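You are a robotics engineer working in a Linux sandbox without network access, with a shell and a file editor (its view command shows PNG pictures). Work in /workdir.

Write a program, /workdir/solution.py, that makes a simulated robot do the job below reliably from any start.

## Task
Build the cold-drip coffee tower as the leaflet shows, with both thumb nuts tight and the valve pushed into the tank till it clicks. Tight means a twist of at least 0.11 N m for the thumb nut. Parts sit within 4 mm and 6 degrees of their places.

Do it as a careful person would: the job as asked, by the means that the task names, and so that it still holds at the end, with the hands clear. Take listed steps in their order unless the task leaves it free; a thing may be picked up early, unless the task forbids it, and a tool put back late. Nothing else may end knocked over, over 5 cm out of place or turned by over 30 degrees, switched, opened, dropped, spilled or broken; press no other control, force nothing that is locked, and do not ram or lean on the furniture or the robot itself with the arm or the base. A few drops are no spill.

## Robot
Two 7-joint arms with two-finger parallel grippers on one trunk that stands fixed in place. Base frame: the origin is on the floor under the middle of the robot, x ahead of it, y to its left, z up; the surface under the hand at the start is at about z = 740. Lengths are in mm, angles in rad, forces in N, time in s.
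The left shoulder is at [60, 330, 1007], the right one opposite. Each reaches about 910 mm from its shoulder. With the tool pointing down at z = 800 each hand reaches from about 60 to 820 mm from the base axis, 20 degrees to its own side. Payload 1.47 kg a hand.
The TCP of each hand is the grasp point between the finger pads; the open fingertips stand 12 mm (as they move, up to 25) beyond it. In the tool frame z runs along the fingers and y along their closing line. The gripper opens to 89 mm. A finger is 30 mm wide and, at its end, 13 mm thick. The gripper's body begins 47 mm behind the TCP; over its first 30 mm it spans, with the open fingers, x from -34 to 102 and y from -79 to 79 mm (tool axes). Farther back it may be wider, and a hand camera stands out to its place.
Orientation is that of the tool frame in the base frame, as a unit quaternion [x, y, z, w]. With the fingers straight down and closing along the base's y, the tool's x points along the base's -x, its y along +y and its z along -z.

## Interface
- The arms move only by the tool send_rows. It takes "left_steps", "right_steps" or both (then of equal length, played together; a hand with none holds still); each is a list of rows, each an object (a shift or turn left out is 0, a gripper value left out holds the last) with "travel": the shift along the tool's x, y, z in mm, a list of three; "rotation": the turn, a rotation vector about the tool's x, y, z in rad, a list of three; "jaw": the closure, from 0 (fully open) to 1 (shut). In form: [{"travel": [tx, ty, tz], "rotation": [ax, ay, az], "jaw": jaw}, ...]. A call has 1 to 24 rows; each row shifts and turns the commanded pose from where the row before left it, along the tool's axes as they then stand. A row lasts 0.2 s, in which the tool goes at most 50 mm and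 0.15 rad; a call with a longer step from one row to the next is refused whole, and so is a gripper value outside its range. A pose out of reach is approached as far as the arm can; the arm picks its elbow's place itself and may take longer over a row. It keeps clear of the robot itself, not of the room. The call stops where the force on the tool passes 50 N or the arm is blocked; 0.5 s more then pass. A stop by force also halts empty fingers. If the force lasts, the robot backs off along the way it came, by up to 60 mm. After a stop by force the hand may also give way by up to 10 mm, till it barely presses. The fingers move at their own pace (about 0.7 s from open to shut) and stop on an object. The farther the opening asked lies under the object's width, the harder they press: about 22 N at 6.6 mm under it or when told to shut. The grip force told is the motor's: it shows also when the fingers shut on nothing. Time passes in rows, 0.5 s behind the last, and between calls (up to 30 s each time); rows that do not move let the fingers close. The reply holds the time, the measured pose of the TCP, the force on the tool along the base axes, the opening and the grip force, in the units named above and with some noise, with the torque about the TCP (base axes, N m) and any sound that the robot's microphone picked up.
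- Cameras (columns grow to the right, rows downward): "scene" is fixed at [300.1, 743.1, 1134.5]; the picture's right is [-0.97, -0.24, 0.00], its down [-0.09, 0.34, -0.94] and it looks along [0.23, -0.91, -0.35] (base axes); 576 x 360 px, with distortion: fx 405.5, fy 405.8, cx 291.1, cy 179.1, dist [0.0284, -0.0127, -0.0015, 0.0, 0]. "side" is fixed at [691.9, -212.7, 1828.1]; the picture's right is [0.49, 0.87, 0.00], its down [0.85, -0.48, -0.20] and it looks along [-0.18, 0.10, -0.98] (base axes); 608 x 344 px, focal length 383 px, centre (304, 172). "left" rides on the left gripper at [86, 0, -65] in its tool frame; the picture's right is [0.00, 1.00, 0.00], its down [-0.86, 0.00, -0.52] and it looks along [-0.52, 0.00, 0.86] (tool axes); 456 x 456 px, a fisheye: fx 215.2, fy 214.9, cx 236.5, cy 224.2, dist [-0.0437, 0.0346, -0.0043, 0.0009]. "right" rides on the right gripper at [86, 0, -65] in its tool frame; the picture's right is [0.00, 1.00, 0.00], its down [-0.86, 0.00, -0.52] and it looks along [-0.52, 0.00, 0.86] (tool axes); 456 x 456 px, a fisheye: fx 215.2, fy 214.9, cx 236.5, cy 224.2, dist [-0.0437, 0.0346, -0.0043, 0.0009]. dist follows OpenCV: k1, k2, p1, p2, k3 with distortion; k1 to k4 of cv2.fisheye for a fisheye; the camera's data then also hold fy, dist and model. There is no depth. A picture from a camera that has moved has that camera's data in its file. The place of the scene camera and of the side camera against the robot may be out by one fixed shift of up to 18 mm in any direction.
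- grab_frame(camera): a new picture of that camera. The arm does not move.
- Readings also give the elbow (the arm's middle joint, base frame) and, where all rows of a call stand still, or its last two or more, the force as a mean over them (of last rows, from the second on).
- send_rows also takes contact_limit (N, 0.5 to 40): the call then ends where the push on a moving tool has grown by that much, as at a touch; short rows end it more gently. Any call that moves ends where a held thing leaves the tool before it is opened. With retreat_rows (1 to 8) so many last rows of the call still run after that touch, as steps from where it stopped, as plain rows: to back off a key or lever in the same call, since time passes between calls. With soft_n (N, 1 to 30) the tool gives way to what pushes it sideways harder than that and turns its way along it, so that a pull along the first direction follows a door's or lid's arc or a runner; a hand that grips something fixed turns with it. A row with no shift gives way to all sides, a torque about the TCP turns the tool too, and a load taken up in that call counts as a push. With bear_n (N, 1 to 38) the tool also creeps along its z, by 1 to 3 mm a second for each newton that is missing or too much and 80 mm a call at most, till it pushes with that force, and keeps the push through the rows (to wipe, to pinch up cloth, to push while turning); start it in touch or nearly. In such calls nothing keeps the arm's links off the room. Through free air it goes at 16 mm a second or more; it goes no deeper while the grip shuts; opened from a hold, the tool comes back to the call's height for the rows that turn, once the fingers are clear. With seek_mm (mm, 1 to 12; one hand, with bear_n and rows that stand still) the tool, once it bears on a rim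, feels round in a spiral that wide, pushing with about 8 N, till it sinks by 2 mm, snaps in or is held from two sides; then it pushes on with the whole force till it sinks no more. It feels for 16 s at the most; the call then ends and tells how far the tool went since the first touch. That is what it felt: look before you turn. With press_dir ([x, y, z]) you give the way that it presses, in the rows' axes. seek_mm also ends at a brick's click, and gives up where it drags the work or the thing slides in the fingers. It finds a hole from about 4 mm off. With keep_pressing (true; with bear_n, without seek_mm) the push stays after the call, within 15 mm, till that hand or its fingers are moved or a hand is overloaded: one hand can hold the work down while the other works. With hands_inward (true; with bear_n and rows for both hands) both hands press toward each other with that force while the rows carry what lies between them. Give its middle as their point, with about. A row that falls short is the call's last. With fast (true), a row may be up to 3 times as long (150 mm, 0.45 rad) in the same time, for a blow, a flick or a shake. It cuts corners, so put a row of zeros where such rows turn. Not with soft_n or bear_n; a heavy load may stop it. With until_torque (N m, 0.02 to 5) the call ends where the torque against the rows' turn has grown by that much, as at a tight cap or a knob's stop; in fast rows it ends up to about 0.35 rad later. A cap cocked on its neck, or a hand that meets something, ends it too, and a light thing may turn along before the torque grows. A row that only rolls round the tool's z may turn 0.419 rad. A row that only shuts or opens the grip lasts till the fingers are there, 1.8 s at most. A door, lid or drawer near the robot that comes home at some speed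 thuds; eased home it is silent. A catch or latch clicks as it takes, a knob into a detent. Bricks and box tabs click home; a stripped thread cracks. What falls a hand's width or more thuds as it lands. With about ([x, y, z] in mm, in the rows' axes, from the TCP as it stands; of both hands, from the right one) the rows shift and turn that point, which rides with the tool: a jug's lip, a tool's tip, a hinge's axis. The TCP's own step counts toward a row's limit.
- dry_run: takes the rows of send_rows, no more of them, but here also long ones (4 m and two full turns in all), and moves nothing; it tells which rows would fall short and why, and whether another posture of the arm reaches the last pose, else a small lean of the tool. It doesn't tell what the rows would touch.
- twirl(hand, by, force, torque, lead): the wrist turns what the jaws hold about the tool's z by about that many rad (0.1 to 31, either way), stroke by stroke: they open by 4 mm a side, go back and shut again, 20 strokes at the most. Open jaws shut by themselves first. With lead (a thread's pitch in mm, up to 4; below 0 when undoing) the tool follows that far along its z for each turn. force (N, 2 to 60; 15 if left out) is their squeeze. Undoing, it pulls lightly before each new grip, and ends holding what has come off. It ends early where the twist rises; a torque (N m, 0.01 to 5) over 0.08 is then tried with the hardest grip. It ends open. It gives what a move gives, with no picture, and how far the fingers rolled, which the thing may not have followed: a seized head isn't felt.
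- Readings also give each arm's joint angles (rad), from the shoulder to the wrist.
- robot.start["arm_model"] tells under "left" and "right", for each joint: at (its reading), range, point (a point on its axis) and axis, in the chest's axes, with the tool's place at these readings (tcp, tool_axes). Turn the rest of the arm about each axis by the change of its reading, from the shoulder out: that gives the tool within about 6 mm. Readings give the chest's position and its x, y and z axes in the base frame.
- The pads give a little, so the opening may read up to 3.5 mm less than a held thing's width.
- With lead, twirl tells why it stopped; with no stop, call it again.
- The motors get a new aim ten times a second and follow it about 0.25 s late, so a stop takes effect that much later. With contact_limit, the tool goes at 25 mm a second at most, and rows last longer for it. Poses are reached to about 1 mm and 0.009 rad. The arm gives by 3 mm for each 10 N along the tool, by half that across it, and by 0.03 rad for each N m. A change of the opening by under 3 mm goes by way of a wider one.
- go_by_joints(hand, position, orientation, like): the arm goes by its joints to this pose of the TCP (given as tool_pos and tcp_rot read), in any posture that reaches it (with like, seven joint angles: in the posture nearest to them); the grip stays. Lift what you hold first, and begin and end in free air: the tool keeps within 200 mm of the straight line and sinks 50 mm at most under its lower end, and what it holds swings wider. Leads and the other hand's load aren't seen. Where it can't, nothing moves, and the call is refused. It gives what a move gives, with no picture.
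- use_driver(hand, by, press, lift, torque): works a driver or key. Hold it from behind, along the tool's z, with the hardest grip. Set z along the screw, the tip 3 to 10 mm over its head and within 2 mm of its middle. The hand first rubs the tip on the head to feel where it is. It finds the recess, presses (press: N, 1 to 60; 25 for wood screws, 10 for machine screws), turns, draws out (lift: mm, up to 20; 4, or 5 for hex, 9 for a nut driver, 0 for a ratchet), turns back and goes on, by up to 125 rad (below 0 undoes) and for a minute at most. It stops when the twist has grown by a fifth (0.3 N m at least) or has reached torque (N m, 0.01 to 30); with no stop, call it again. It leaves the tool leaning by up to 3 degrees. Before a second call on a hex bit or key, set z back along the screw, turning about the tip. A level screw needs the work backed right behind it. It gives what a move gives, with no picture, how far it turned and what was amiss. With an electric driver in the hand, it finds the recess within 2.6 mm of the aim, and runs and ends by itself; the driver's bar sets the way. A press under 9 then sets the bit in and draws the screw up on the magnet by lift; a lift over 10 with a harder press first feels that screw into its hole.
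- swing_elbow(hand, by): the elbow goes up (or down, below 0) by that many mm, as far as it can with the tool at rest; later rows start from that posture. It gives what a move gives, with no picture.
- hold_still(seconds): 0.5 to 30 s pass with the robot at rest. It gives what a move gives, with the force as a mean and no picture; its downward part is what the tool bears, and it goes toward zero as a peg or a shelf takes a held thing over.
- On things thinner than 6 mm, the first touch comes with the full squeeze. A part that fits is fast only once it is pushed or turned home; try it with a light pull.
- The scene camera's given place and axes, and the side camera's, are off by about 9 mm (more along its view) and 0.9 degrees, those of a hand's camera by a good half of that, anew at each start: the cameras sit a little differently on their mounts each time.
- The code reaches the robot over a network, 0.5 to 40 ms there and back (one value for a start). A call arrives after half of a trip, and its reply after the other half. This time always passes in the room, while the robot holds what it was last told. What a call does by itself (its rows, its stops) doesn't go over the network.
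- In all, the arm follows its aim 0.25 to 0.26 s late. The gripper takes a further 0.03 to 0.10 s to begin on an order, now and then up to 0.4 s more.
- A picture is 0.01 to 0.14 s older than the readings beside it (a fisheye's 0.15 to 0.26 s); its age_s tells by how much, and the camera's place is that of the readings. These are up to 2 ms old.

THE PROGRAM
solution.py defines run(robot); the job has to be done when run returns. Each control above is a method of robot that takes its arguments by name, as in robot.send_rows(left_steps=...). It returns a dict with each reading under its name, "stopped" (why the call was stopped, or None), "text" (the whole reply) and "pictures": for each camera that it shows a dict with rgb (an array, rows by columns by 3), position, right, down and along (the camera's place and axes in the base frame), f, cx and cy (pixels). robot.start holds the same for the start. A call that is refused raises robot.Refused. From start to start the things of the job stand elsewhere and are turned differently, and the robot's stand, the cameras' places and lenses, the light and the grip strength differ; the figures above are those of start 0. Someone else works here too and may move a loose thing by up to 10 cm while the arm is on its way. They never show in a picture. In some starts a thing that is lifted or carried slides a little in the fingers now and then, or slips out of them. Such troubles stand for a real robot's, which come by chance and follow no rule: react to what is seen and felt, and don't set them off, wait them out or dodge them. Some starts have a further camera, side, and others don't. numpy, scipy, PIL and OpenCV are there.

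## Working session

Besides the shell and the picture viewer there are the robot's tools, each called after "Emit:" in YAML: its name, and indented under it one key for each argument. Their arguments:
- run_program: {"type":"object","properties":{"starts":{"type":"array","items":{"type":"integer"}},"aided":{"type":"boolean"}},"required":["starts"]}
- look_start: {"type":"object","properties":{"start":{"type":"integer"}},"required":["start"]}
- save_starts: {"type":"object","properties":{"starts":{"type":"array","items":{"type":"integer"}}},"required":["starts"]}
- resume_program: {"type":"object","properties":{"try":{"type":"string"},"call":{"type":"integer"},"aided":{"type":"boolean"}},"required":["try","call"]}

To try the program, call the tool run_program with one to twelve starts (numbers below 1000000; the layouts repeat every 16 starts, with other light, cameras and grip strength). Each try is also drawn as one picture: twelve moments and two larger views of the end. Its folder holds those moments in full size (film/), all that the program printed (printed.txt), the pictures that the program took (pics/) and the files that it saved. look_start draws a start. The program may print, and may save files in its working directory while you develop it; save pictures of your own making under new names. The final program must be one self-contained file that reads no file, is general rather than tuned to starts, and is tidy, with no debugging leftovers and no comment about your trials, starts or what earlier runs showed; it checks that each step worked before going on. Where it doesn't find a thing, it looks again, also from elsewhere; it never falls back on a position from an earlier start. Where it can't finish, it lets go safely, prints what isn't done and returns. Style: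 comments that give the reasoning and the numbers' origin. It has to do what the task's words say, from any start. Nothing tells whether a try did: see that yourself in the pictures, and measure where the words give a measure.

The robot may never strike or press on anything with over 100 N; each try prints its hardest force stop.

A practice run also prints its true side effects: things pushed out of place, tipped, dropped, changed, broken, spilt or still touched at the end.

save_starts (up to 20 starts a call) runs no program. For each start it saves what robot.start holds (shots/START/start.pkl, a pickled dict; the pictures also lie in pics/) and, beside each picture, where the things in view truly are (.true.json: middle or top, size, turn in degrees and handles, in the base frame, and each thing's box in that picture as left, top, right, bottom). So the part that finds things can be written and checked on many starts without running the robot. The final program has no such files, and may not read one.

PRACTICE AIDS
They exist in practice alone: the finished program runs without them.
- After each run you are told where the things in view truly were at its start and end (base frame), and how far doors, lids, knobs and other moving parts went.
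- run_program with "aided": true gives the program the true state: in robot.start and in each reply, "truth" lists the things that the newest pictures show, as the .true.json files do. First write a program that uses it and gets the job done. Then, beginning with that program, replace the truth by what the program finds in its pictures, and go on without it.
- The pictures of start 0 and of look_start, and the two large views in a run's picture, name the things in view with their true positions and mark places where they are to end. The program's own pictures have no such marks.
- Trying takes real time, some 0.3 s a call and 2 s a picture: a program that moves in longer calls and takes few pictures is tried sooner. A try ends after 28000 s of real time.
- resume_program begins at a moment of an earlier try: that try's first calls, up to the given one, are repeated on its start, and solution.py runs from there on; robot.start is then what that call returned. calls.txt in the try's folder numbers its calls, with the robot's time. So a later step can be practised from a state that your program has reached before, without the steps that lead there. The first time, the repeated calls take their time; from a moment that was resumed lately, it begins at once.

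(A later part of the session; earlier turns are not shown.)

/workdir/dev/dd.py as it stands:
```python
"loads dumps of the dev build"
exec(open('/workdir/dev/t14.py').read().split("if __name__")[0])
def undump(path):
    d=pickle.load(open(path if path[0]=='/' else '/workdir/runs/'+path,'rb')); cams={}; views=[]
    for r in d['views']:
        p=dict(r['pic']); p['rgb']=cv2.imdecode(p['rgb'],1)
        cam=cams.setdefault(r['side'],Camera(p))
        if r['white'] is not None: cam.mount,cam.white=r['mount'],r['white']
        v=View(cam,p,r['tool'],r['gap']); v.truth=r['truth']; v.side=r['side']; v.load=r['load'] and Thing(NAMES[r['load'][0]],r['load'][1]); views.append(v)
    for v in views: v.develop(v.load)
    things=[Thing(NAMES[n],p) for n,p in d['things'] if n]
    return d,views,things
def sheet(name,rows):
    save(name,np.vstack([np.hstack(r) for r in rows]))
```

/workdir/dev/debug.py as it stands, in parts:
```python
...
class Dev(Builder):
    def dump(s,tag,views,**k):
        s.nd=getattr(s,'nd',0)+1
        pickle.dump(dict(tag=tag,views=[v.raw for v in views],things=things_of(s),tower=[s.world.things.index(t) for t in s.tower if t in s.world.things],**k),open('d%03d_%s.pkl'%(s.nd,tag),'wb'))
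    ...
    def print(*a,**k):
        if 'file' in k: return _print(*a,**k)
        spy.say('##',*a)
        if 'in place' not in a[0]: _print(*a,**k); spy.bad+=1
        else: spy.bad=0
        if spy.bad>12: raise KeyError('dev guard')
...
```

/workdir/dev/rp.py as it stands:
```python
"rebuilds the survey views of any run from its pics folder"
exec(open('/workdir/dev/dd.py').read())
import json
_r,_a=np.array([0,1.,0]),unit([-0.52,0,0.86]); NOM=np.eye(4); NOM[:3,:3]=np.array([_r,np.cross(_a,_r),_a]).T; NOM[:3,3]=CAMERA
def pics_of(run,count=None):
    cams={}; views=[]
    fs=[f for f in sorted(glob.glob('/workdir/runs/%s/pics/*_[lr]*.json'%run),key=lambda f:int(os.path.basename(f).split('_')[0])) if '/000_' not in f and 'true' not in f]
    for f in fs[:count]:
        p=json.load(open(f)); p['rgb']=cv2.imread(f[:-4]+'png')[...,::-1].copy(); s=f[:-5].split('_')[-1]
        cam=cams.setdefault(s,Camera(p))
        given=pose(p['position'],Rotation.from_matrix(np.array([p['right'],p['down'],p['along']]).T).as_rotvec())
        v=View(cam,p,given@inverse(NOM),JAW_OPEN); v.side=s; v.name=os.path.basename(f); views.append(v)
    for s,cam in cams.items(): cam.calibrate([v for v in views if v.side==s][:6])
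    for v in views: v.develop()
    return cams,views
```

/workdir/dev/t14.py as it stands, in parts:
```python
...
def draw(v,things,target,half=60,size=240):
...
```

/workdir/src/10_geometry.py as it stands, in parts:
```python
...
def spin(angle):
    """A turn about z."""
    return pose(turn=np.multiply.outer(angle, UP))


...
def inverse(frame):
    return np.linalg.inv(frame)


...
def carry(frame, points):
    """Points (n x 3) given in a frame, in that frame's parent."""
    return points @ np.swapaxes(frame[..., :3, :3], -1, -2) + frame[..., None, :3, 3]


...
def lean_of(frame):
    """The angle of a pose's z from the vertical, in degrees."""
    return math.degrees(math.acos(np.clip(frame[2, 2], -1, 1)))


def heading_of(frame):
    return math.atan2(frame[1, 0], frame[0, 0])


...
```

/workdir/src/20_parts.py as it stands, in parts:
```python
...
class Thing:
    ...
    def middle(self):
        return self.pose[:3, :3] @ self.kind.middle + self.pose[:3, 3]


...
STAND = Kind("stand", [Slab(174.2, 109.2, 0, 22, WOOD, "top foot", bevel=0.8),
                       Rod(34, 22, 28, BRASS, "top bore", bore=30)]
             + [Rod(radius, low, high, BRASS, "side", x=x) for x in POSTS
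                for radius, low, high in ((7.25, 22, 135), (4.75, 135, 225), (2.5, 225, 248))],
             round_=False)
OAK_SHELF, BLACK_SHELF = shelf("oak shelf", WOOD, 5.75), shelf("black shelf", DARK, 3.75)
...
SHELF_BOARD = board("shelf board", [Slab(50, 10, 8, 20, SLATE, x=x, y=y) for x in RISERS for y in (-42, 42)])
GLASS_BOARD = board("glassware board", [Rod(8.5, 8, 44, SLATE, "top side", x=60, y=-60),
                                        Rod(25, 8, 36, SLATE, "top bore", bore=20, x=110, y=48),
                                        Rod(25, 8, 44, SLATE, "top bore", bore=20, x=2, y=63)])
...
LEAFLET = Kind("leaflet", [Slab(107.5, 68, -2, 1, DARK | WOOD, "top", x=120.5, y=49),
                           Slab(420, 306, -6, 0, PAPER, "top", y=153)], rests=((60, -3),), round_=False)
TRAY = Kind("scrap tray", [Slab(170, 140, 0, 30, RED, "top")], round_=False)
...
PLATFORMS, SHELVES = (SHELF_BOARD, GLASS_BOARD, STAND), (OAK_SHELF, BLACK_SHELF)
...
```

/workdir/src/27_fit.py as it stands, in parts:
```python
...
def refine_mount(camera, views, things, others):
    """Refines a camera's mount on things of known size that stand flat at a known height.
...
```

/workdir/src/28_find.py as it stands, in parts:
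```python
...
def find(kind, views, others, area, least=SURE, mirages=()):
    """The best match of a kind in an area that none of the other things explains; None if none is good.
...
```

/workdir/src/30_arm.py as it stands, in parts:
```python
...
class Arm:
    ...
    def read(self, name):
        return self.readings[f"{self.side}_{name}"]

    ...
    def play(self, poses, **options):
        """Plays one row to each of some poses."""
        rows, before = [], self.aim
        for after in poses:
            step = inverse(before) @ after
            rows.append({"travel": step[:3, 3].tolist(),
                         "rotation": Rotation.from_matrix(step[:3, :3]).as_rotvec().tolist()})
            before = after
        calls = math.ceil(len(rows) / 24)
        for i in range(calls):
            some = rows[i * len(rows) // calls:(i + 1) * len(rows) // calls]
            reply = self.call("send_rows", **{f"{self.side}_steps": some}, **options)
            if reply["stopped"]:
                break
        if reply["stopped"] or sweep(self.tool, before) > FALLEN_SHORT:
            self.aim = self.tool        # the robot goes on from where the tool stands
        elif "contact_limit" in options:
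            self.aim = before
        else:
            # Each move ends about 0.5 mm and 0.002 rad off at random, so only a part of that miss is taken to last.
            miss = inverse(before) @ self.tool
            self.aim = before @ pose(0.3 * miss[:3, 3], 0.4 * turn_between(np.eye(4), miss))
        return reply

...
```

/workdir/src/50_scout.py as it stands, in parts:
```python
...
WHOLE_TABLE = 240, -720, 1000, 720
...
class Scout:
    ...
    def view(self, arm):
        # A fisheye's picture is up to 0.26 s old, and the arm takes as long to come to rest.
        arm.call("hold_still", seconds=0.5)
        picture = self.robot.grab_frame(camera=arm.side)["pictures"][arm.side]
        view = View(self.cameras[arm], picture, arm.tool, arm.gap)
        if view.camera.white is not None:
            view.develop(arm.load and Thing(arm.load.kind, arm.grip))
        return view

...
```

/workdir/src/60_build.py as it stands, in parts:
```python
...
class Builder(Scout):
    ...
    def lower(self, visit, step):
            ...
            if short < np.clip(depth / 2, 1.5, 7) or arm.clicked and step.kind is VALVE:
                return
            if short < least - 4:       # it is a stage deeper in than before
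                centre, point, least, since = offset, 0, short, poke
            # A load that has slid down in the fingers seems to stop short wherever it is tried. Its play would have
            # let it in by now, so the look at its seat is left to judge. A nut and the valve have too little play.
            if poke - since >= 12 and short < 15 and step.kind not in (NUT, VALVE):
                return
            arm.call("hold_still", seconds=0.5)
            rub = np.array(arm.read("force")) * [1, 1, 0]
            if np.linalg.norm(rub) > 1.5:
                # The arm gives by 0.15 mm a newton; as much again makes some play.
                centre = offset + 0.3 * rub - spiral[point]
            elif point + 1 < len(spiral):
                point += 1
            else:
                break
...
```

View /workdir/view/a.png

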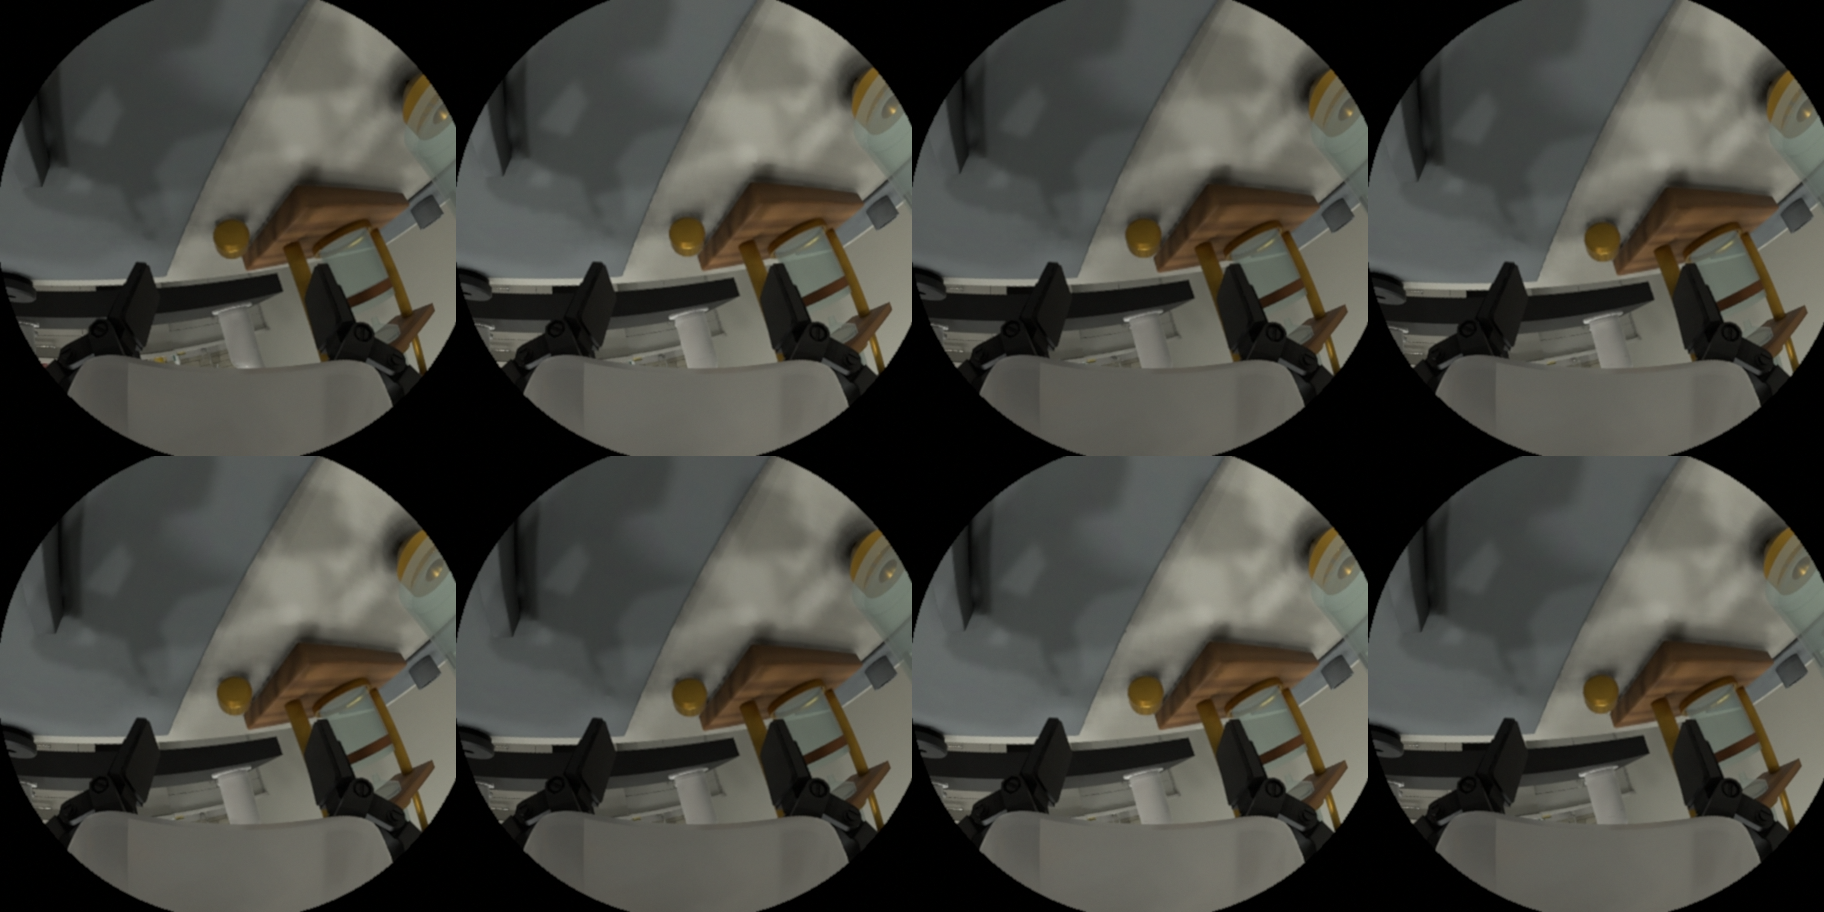

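View /workdir/runs/039_start141/film.png

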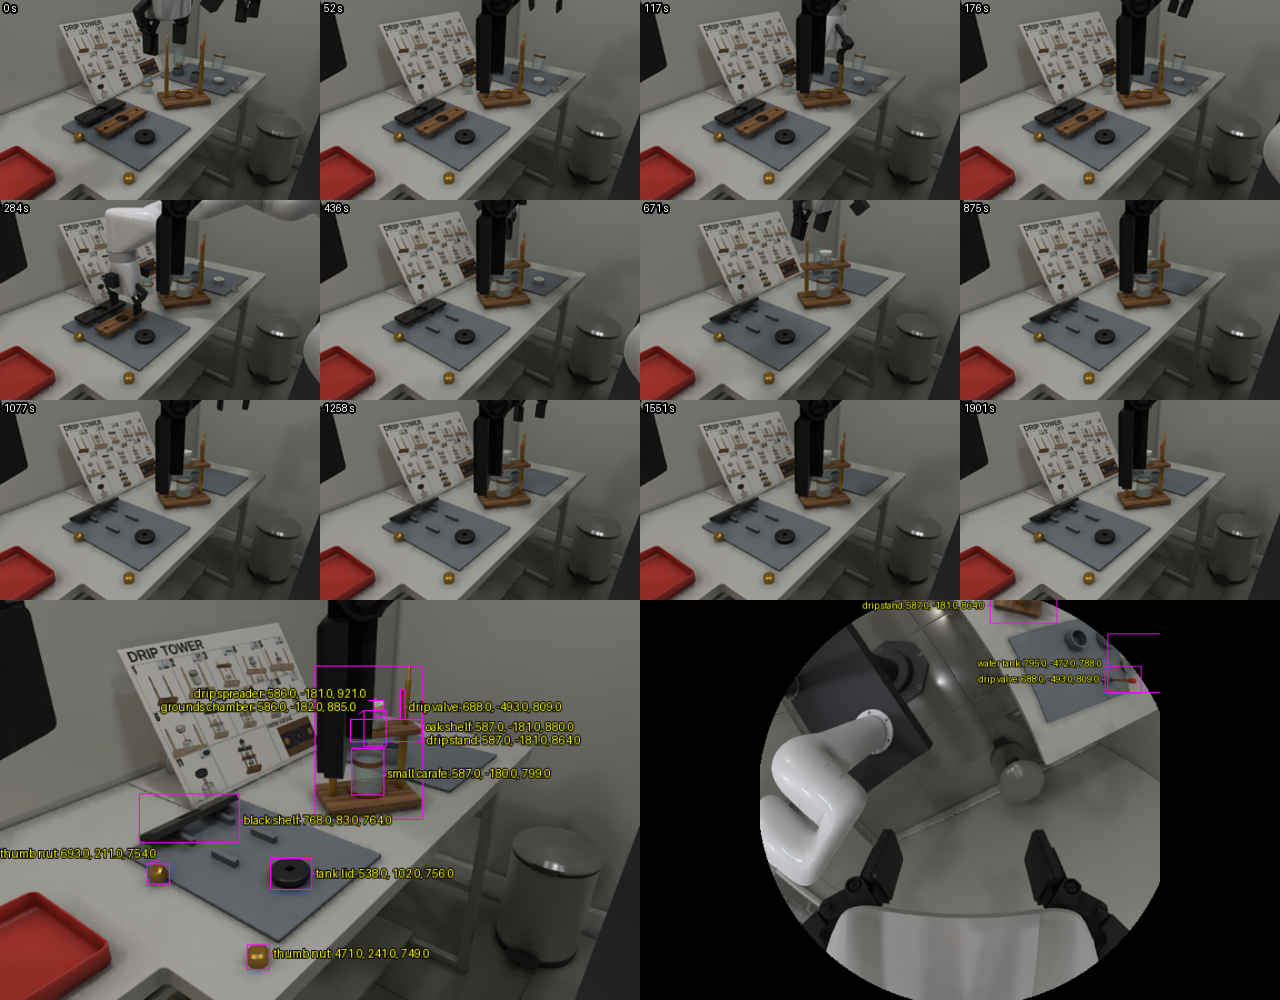

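```bash
cd /workdir; ls runs/039_start141/pics | grep png | sort -n | sed -n '105,400p' | tr '\n' ' '; sed -n 300,520p runs/039_start141/calls.txt | sed 's/send_rows/s/;s/hold_still/h/;s/grab_frame/G/;s/ s / /' | tr '\n' ';'
```

```text
488_right.png 491_right.png 494_right.png 497_right.png 500_right.png 506_left.png 511_right.png 514_right.png 517_right.png 520_right.png 523_right.png 526_right.png 531_right.png 534_right.png 537_right.png 540_right.png 543_right.png 546_right.png 551_left.png 554_left.png 557_left.png 561_left.png 564_left.png 567_left.png 576_right.png 579_right.png 582_right.png 586_right.png 589_right.png 592_right.png 597_left.png 602_right.png 605_right.png 608_right.png 612_right.png 615_right.png 618_right.png 622_right.png 625_right.png 628_right.png 631_right.png 634_right.png 637_right.png 643_left.png 646_left.png 649_left.png 652_left.png 655_left.png 658_left.png 667_right.png 670_right.png 673_right.png 677_right.png 680_right.png 683_right.png 688_left.png 693_right.png 696_right.png 699_right.png 702_right.png 705_right.png 709_right.png 713_right.png 716_right.png 719_right.png 722_right.png 725_right.png 728_right.png 733_left.png 736_left.png 739_left.png 742_left.png 746_left.png 749_left.png 758_right.png 761_right.png 764_right.png 767_right.png 770_right.png 773_right.png 779_left.png 784_right.png 787_right.png 790_right.png 793_right.png 796_right.png 799_right.png 803_right.png 806_right.png 809_right.png 812_right.png 815_right.png 819_right.png 824_left.png 827_left.png 830_left.png 833_left.png 836_left.png 839_left.png 848_right.png 851_right.png 854_right.png 857_right.png 861_right.png 864_right.png 869_left.png 874_right.png 877_right.png 880_right.png 883_right.png 886_right.png 889_right.png 893_right.png 896_right.png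 900_right.png 903_right.png 906_right.png 909_right.png 914_left.png 917_left.png 920_left.png 923_left.png 926_left.png 929_left.png 938_right.png 941_right.png 944_right.png 948_right.png 951_right.png 954_right.png 959_left.png 964_right.png 967_right.png 970_right.png 973_right.png 976_right.png 979_right.png 983_right.png 986_right.png 989_right.png 993_right.png 996_right.png 999_right.png 1004_left.png 1007_left.png 1010_left.png 1013_left.png 1016_left.png 1019_left.png 1028_right.png 1031_right.png 1034_right.png 1037_right.png 1040_right.png 1043_right.png 1049_left.png 1054_right.png 1057_right.png 1060_right.png 1063_right.png 1066_right.png 1069_right.png 1073_right.png 1076_right.png 1079_right.png 1082_right.png 1085_right.png 1088_right.png 1093_left.png 1096_left.png 1100_left.png 1103_left.png 1106_left.png 1109_left.png 1118_right.png 1121_right.png 1124_right.png 1127_right.png 1130_right.png 1133_right.png 1138_left.png 1143_right.png 1146_right.png 1149_right.png 1153_right.png 1156_right.png 1159_right.png 1163_right.png 1166_right.png 1169_right.png 1172_right.png 1175_right.png 1178_right.png 1183_left.png 1186_left.png 1189_left.png 1192_left.png 1195_left.png 1198_left.png 300 506.1 h;301 506.9 s;302 507.6 s;303 508.8 s;304 509.8 h;305 510.5 s;306 511.5 s;307 512.7 s;308 513.7 h;309 514.5 s;310 515.2 s;311 516.5 s;312 517.5 h;313 518.2 s;314 519.0 s;315 520.1 s;316 521.1 h;317 521.9 s;318 522.8 s;319 524.1 s;320 525.1 h;321 525.9 s;322 526.6 s;323 527.7 s;324 528.7 h;325 529.4 s;326 530.2 s;327 531.6 s;328 532.6 h;329 533.3 s;330 534.1 s;331 535.2 s;332 536.2 h;333 537.0 s;334 537.9 s;335 539.2 s;336 540.3 h;337 541.0 s;338 541.8 s;339 542.9 s;340 543.8 s;341 545.2 s;342 546.1 s;343 547.1 h;344 547.2 G;345 549.6 s;346 550.6 h;347 550.7 G;348 554.3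 s;349 555.3 h;350 555.4 G;351 565.7 s;352 566.9 swing_elbow;353 571.8 s;354 572.8 h;355 572.8 G;356 575.3 s;357 576.3 h;358 576.4 G;359 580.0 s;360 581.0 h;361 581.0 G;362 583.9 s;363 584.8 s;364 587.6 s;365 589.2 s;366 591.3 s;367 592.0 s;368 593.3 s;369 596.7 s;370 597.7 h;371 597.7 G;372 602.2 s;373 606.0 s;374 609.7 s;375 610.7 h;376 610.8 G;377 613.6 s;378 614.6 h;379 614.7 G;380 617.5 s;381 618.5 h;382 618.6 G;383 621.4 s;384 622.5 h;385 622.5 G;386 625.4 s;387 626.4 h;388 626.4 G;389 629.3 s;390 630.5 swing_elbow;391 631.5 h;392 631.5 G;393 636.0 s;394 640.5 s;395 641.6 h;396 641.6 G;397 644.6 s;398 645.7 h;399 645.7 G;400 648.5 s;401 649.5 h;402 649.6 G;403 652.4 s;404 653.5 h;405 653.5 G;406 656.4 s;407 657.4 h;408 657.4 G;409 660.2 s;410 661.3 h;411 661.3 G;412 665.4 s;413 666.6 swing_elbow;414 670.7 s;415 671.7 h;416 671.8 G;417 674.9 s;418 675.9 h;419 675.9 G;420 678.7 s;421 679.8 h;422 679.8 G;423 682.7 s;424 683.7 h;425 683.7 G;426 686.6 s;427 687.6 h;428 687.7 G;429 690.5 s;430 691.5 h;431 691.5 G;432 697.5 s;433 700.9 s;434 702.3 swing_elbow;435 705.7 s;436 709.2 s;437 710.3 h;438 710.3 G;439 713.3 s;440 714.4 h;441 714.4 G;442 717.2 s;443 718.3 h;444 718.3 G;445 721.1 s;446 722.2 h;447 722.2 G;448 725.0 s;449 726.0 h;450 726.1 G;451 728.9 s;452 730.0 h;453 730.0 G;454 740.2 s;455 741.4 swing_elbow;456 745.6 s;457 746.6 h;458 746.6 G;459 751.0 s;460 754.7 s;461 758.6 s;462 759.7 h;463 759.7 G;464 762.7 s;465 763.8 h;466 763.8 G;467 766.9 s;468 768.0 h;469 768.0 G;470 770.8 s;471 771.9 h;472 771.9 G;473 774.7 s;474 775.8 h;475 775.8 G;476 778.7 s;477 779.7 h;478 779.7 G;479 784.1 s;480 788.7 s;481 789.7 h;482 789.8 G;483 792.8 s;484 793.8 h;485 793.8 G;486 796.7 s;487 797.8 h;488 797.8 G;489 800.6 s;490 801.6 h;491 801.7 G;492 804.5 s;493 805.6 h;494 805.6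 G;495 808.5 s;496 809.5 h;497 809.5 G;498 813.5 s;499 814.8 swing_elbow;500 818.9 s;501 819.9 h;502 820.0 G;503 822.8 s;504 823.8 h;505 823.9 G;506 826.7 s;507 827.7 h;508 827.8 G;509 830.8 s;510 831.8 h;511 831.9 G;512 834.7 s;513 835.7 h;514 835.8 G;515 838.6 s;516 839.6 h;517 839.7 G;518 845.6 s;519 846.3 s;520 849.5 s;
```

```bash
cd /workdir; export OMP_NUM_THREADS=1 OPENBLAS_NUM_THREADS=1; ls runs/039_start141/pics | grep png | sort -n | sed -n '85,108p' | tr '\n' ' '; cat > /tmp/v.py <<'E'
exec(open('/workdir/dev/rp.py').read())
cams,views=pics_of('039_start141',135)
V={v.name.split('_')[0]:v for v in views}
names=[v.name.split('_')[0] for v in views][-62:]
for n in names:
    v=V[n]; T=v.tool; print(n,v.side,T[:3,3],'z axis',np.round(T[:3,2],2).tolist(),'y',np.round(T[:3,1],2).tolist())
E
timeout 500 python /tmp/v.py
```

```text
414_left.png 420_right.png 423_right.png 426_right.png 429_right.png 432_right.png 436_right.png 441_right.png 444_right.png 447_right.png 450_right.png 453_right.png 456_right.png 462_left.png 465_left.png 468_left.png 471_left.png 474_left.png 477_left.png 485_right.png 488_right.png 491_right.png 494_right.png 497_right.png 328 right [ 597.47 -224.8   975.19] z axis [-0.0, -0.0, -1.0] y [0.86, -0.51, 0.0]
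386 right [ 586.1  -183.99  983.88] z axis [-0.01, -0.01, -1.0] y [0.87, -0.5, -0.0]
389 right [ 563.44 -222.7   984.05] z axis [-0.0, -0.01, -1.0] y [0.96, 0.27, -0.01]
392 right [ 564.26 -222.67  984.28] z axis [-0.01, -0.0, -1.0] y [0.25, -0.97, 0.0]
398 left [728.01  82.21 815.13] z axis [0.19, -0.0, -0.98] y [-0.98, 0.02, -0.19]
401 left [729.09 127.04 814.66] z axis [0.19, -0.0, -0.98] y [-0.7, -0.7, -0.13]
404 left [729.15 126.94 815.2 ] z axis [0.19, -0.0, -0.98] y [-0.68, 0.73, -0.13]
414 left [ 641.3    66.36 1058.56] z axis [0.26, 0.04, -0.97] y [-0.18, 0.98, -0.01]
420 right [ 484.28 -463.93 1060.17] z axis [0.24, 0.08, -0.97] y [-0.33, 0.95, -0.0]
423 right [ 570.17 -474.35 1061.22] z axis [-0.05, -0.26, -0.96] y [-0.98, 0.19, -0.0]
426 right [ 620.21 -466.62 1059.06] z axis [-0.0, -0.0, -1.0] y [-0.66, -0.75, 0.0]
429 right [ 612.27 -419.5  1060.84] z axis [0.25, 0.08, -0.97] y [0.32, -0.95, -0.0]
432 right [ 596.16 -342.31 1060.35] z axis [-0.05, -0.25, -0.97] y [0.98, -0.19, 0.0]
436 right [ 515.85 -374.82 1060.76] z axis [-0.0, 0.0, -1.0] y [0.66, 0.75, -0.0]
441 right [ 510.26 -245.92 1060.81] z axis [0.17, 0.19, -0.97] y [-0.73, 0.68, 0.0]
444 right [ 591.16 -214.99 1060.52] z axis [0.07, -0.24, -0.97] y [-0.96, -0.29, -0.0]
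447 right [ 631.09 -185.15 1060.38] z axis [0.0, -0.0, -1.0] y [-0.23, -0.97, 0.0]
450 right [ 601.43 -147.79 1060.12] z axis [0.18, 0.19, -0.97] y [0.73, -0.68, 0.0]
453 right [ 551.57  -86.22 1060.33] z axis [0.07, -0.25, -0.97] y [0.96, 0.29, 0.0]
456 right [ 495.64 -153.09 1060.05] z axis [-0.0, -0.0, -1.0] y [0.23, 0.97, -0.0]
462 left [ 478.16   78.22 1059.01] z axis [0.26, 0.02, -0.96] y [-0.08, 1.0, -0.0]
465 left [ 558.53   46.7  1059.12] z axis [-0.11, -0.23, -0.97] y [-0.9, 0.43, -0.0]
468 left [ 609.06   42.18 1059.59] z axis [-0.0, -0.0, -1.0] y [-0.82, -0.57, 0.01]
471 left [ 611.51   88.72 1059.52] z axis [0.26, 0.02, -0.97] y [0.08, -1.0, 0.0]
474 left [ 615.63  167.49 1059.42] z axis [-0.11, -0.23, -0.97] y [0.9, -0.43, 0.0]
477 left [ 529.01  155.82 1058.42] z axis [-0.0, -0.0, -1.0] y [0.82, 0.57, -0.0]
485 right [ 517.01 -252.45 1060.46] z axis [0.18, 0.18, -0.97] y [-0.72, 0.7, 0.0]
488 right [ 598.62 -223.3  1060.11] z axis [0.07, -0.25, -0.97] y [-0.96, -0.27, -0.0]
491 right [ 639.26 -193.39 1060.16] z axis [0.0, -0.0, -1.0] y [-0.25, -0.97, 0.0]
494 right [ 609.95 -155.56 1060.11] z axis [0.18, 0.19, -0.97] y [0.72, -0.7, -0.0]
497 right [ 561.88  -93.8  1059.89] z axis [0.08, -0.25, -0.97] y [0.96, 0.27, 0.01]
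500 right [ 504.03 -159.93 1060.47] z axis [0.0, -0.0, -1.0] y [0.25, 0.97, 0.0]
506 left [ 671.12   63.91 1058.92] z axis [0.25, 0.05, -0.97] y [-0.19, 0.98, 0.0]
511 right [ 484.6  -463.62 1060.6 ] z axis [0.24, 0.08, -0.97] y [-0.33, 0.94, -0.0]
514 right [ 570.64 -474.35 1059.63] z axis [-0.05, -0.26, -0.97] y [-0.98, 0.19, -0.0]
517 right [ 619.96 -466.54 1060.05] z axis [-0.0, -0.0, -1.0] y [-0.66, -0.75, 0.0]
520 right [ 611.23 -419.14 1060.65] z axis [0.25, 0.09, -0.97] y [0.33, -0.95, -0.0]
523 right [ 596.31 -342.63 1060.08] z axis [-0.05, -0.25, -0.97] y [0.98, -0.19, -0.0]
526 right [ 515.57 -376.09 1060.04] z axis [-0.0, 0.0, -1.0] y [0.66, 0.75, 0.0]
531 right [ 508.91 -246.67 1060.33] z axis [0.17, 0.19, -0.97] y [-0.73, 0.68, 0.0]
534 right [ 590.62 -214.85 1060.5 ] z axis [0.07, -0.25, -0.96] y [-0.96, -0.29, 0.0]
537 right [ 631.14 -185.15 1059.95] z axis [0.0, 0.0, -1.0] y [-0.23, -0.97, -0.0]
540 right [ 601.44 -147.9  1059.86] z axis [0.18, 0.19, -0.97] y [0.73, -0.68, 0.01]
543 right [ 551.35  -85.74 1060.43] z axis [0.08, -0.25, -0.97] y [0.96, 0.29, -0.0]
546 right [ 495.29 -153.46 1060.49] z axis [0.0, -0.0, -1.0] y [0.23, 0.97, -0.0]
551 left [ 478.5    78.08 1059.03] z axis [0.26, 0.02, -0.97] y [-0.08, 1.0, 0.0]
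554 left [ 559.45   46.55 1059.9 ] z axis [-0.11, -0.24, -0.97] y [-0.9, 0.43, -0.0]
557 left [ 608.89   41.81 1058.49] z axis [-0.0, -0.0, -1.0] y [-0.82, -0.57, 0.0]
561 left [ 611.74   88.94 1058.75] z axis [0.26, 0.02, -0.97] y [0.08, -1.0, -0.0]
564 left [ 615.76  168.21 1058.66] z axis [-0.11, -0.23, -0.97] y [0.9, -0.43, 0.0]
567 left [ 529.67  155.88 1058.84] z axis [-0.0, 0.0, -1.0] y [0.82, 0.57, -0.0]
576 right [ 516.08 -252.48 1059.11] z axis [0.18, 0.18, -0.97] y [-0.72, 0.7, -0.0]
579 right [ 597.36 -224.31 1059.09] z axis [0.07, -0.25, -0.97] y [-0.96, -0.27, -0.0]
582 right [ 638.98 -194.79 1059.27] z axis [-0.0, 0.0, -1.0] y [-0.25, -0.97, -0.0]
586 right [ 610.27 -156.39 1060.35] z axis [0.18, 0.18, -0.97] y [0.72, -0.7, 0.0]
589 right [ 562.27  -93.48 1060.24] z axis [0.07, -0.25, -0.97] y [0.96, 0.27, -0.0]
592 right [ 505.18 -159.78 1059.91] z axis [-0.0, -0.0, -1.0] y [0.25, 0.97, -0.0]
597 left [ 669.46   63.64 1058.56] z axis [0.25, 0.05, -0.97] y [-0.19, 0.98, 0.0]
602 right [ 484.43 -463.99 1059.52] z axis [0.25, 0.09, -0.97] y [-0.33, 0.94, 0.0]
605 right [ 571.4  -473.94 1060.12] z axis [-0.05, -0.25, -0.97] y [-0.98, 0.19, 0.0]
608 right [ 620.5  -466.66 1059.89] z axis [-0.0, -0.01, -1.0] y [-0.65, -0.76, 0.01]
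612 right [ 611.8  -419.28 1060.36] z axis [0.24, 0.08, -0.97] y [0.33, -0.94, 0.0]
```

```bash
cd /workdir; export OMP_NUM_THREADS=1 OPENBLAS_NUM_THREADS=1; cat dev/data.py | head -40; cat dev/g6.py | head -30; cat > /tmp/v.py <<'E'
exec(open('/workdir/dev/rp.py').read())
cams,views=pics_of('039_start141',120)
V={v.name.split('_')[0]:v for v in views}
large=[]; hi=views[:12]
for k in GLASS_BOARD, SHELF_BOARD, STAND, OAK_SHELF, BLACK_SHELF, LEAFLET, TRAY:
    t=find(k,hi,large,WHOLE_TABLE); large+=[t] if t else []
if carry(inverse(large[1].pose), large[3].middle[None] / 2 + large[4].middle / 2)[0, 0] < 0: large[1].pose = large[1].pose @ spin(math.pi)
for c in cams.values(): refine_mount(c,hi,large[:5],large)
for t in large: print(t.kind.name,t.middle,np.degrees(heading_of(t.pose)))
others=[t for t in large if t.kind not in SHELVES]
vs=[V[n] for n in '414 420 423 426 429 432 436 441 444 447 450 453 456 462 465 468 471 474 477'.split()]
log.clear(); t=find(BLACK_SHELF,vs,others,(400,-700,950,400))
print([(round(float(m),2),x.middle.round().tolist(),round(lean_of(x.pose))) for m,x in log if m>.1])
print(t.middle,lean_of(t.pose),t.pose)
pickle.dump([(KN[x.kind],x.pose) for x in others+[t]],open('/tmp/w141.pkl','wb'))
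c=np.array([768,83,764.])
sheet('a',[[draw(V[n],[t],c,110,440) for n in ('414','462','465','468')],[draw(V[n],[t],c,110,440) for n in ('471','474','477','398')]])
E
timeout 500 python /tmp/v.py
```

```text
"loads the src modules and the survey data"
import sys,pickle,glob,time,os
for f in sorted(glob.glob('/workdir/src/*.py')): exec(compile(open(f).read(),f,'exec'))
cv2.setNumThreads(1)
np.set_printoptions(precision=2,suppress=True,linewidth=200)
def save(n,rgb,gain=1.0): cv2.imwrite('/workdir/view/'+n+'.png',np.clip(rgb[...,::-1]*gain,0,255).astype(np.uint8))
SURVEYS=sorted(glob.glob('/workdir/runs/01[34]*/survey.pkl'))
NAMES={'drip stand':STAND,'small carafe':CARAFE,'oak shelf':OAK_SHELF,'grounds chamber':CHAMBER,'filter disc':FILTER,'drip spreader':SPREADER,'black shelf':BLACK_SHELF,'thumb nut':NUT,'water tank':TANK,'drip valve':VALVE,'tank lid':LID,'glassware board':GLASS_BOARD,'shelf board':SHELF_BOARD,'tower leaflet':LEAFLET,'scrap tray':TRAY}
def views_of(log):
    cams={}; views=[]
    for r in log:
        s=r.get('side') or list(r['pictures'])[0]; p=r['pictures'][s]; rd=r['readings']
        if s not in cams: cams[s]=Camera(p)
        v=View(cams[s],p,pose(rd[s+'_tool_pos'],Rotation.from_quat(rd[s+'_tcp_rot']).as_rotvec()),rd[s+'_finger_gap']); v.tag=r.get('tag'); v.truth=r['truth']; v.side=s; views.append(v)
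    return cams,views
def true_thing(t):
    k=NAMES[t['name']]; a=math.radians(t['yaw'])
    if k is LEAFLET:
        T=pose([*t['centre'][:2],740],[0,0,a])@pose([0,-96.5,0],[math.pi/3,0,0])
    else: T=pose([*t['centre'][:2],t['foot_top_z'][0]],[0,0,a+(math.pi/2 if k in (GLASS_BOARD,SHELF_BOARD,TRAY) else 0)])
    th=Thing(k,T); th.t=t; return th
def true_things(views):
    out={}
    for v in views:
        for t in v.truth:
            if t['name'] not in NAMES: continue
            key=t['name'] if t['name']!='thumb nut' else (round(t['centre'][0]/8),round(t['centre'][1]/8))
            out.setdefault(key,true_thing(t))
    return list(out.values())
def load(path,tags='good'):
    if tags=='good' and not os.path.exists(path+'.calgood'): tags=None
    c=path+'.cal%s'%(tags or '')
    log=pickle.load(open(path,'rb'))['log'] if path.endswith('.pkl') else [pickle.load(open(f,'rb')) for f in sorted(glob.glob(path+'/snap_*.pkl'))]
    cams,views=views_of(log)
    if not os.path.exists(c):
        for s,cam in cams.items(): cam.calibrate([v for v in views if v.side==s and (tags is None or v.tag==tags)])
        pickle.dump({s:(cam.mount,cam.white) for s,cam in cams.items()},open(c,'wb'))
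    for s,x in pickle.load(open(c,'rb')).items(): cams[s].mount,cams[s].white=x
    for v in views: v.develop()
    return cams,views
exec(open("/workdir/dev/g1.py").read().rsplit("if __name__",1)[0])
def terr(th,views):
    c=[t for v in views for t in v.truth if NAMES.get(t['name']) is th.kind]
    if not c: return None,0
    t=min(c,key=lambda t:np.linalg.norm(th.middle-t['centre'])); return th.middle-t['centre'],t['tilt']
if __name__=='__main__':
  R={}; n={}
  for f in sorted(f for p in sys.argv[1:] for f in glob.glob('/workdir/runs/%s/d*_confirm.pkl'%p)):
    d=pickle.load(open(f,'rb')); key=f[:-17],d['things'][d['i']][0]; n[key]=n.get(key,0)+1
    if n[key]>6: continue
    d,views,things=undump(f); th=things[d['i']]; e0,_=terr(th,views)
    if e0 is None: continue
    log.clear(); t0=time.time(); m,s=find_close(th,views,[t for t in things if t is not th]); e,tilt=terr(s,views); e=np.linalg.norm(e); a=abs(lean_of(s.pose)-tilt)
    there=np.linalg.norm(e0)<12
    if there and (e>1.8 or a>3 or m<.28) or not there and m>.2: print(f[14:33],th.kind.name,'there' if there else 'gone','m %.2f e %.1f tilt %.0f/%d'%(m,e,lean_of(s.pose),tilt),[(round(float(m),2),round(lean_of(x.pose))) for m,x in log])
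    if there: R.setdefault(th.kind.name,[]).append((m,e,a,time.time()-t0))
  for k,r in R.items(): r=np.array(r); print('%-16s'%k,len(r),'m %.2f-%.2f e %.1f/%.1f t %.1f'%(r[:,0].min(),r[:,0].max(),r[:,1].mean(),r[:,1].max(),r[:,3].mean()))
glassware board [ 629.51 -430.43  762.  ] -1.7619645034869713
shelf board [626.83  86.16 750.  ] -0.7704123473418207
stand [ 586.85 -180.72  864.  ] -128.20449201392623
oak shelf [642.32  84.22 765.5 ] -90.74614978596199
black shelf [737.01  82.68 765.5 ] -90.74445768541578
leaflet [ 890.64 -169.35  872.03] -89.88787628019915
scrap tray [683.91 406.65 755.  ] -179.87272019843505Traceback (most recent call last):
  File "/tmp/v.py", line 12, in <module>
    log.clear(); t=find(BLACK_SHELF,vs,others,(400,-700,950,400))
    ^^^
NameError: name 'log' is not defined
```

View /workdir/view/a.png

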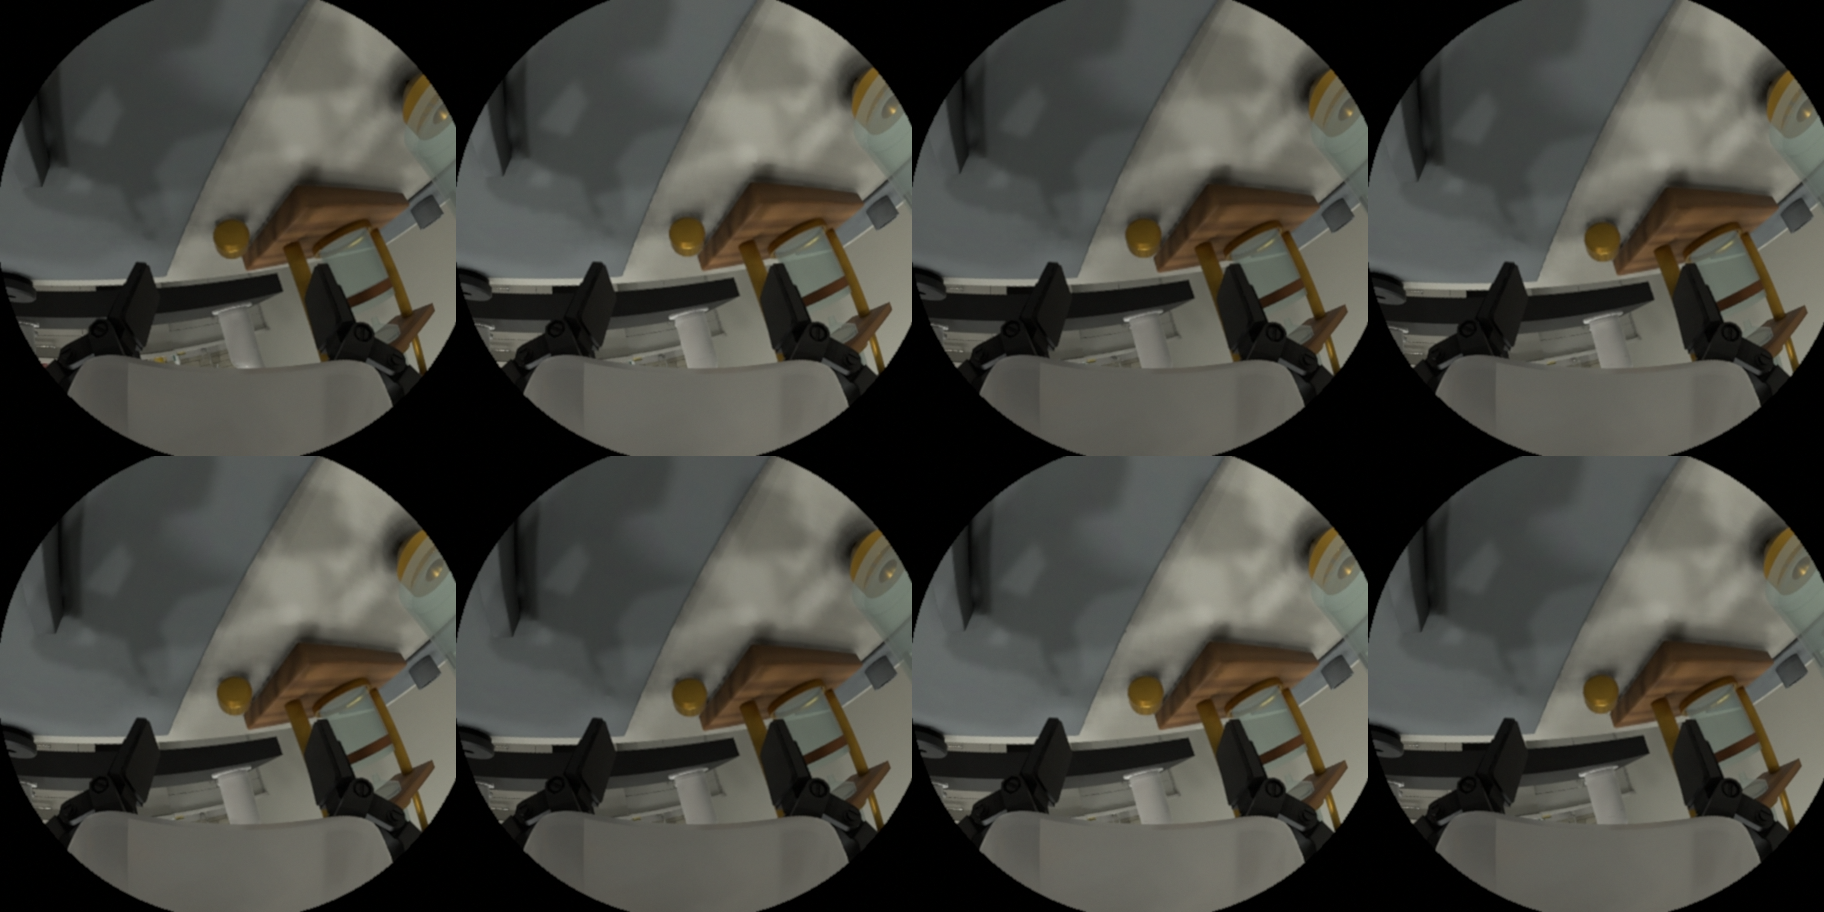

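```bash
cd /workdir; export OMP_NUM_THREADS=1 OPENBLAS_NUM_THREADS=1; sed -i '1a log=[]; _ap=appraise\ndef appraise(*a,**k):\n    r=_ap(*a,**k); log.append(r); return r\nKN={k:n for n,k in NAMES.items()}' /tmp/v.py; timeout 500 python /tmp/v.py | tail -8
```

```text
black shelf [737.01  82.68 765.5 ] -90.74445768541578
leaflet [ 890.64 -169.35  872.03] -89.88787628019915
scrap tray [683.91 406.65 755.  ] -179.87272019843505
[(0.29, [762.0, 84.0, 766.0], 0), (0.3, [766.0, 82.0, 753.0], 0), (0.29, [762.0, 83.0, 765.0], 0), (0.29, [766.0, 83.0, 753.0], 0), (0.29, [762.0, 84.0, 766.0], 0), (0.3, [766.0, 82.0, 753.0], 0), (0.43, [768.0, 83.0, 765.0], 26), (0.44, [768.0, 83.0, 764.0], 27), (0.43, [768.0, 83.0, 765.0], 26), (0.44, [768.0, 83.0, 764.0], 27)]
[768.14  82.71 764.1 ] 26.527435751952087 [[ -0.02   0.89   0.45 765.68]
 [ -1.    -0.02  -0.01  82.75]
 [  0.    -0.45   0.89 759.18]
 [  0.     0.     0.     1.  ]]
```

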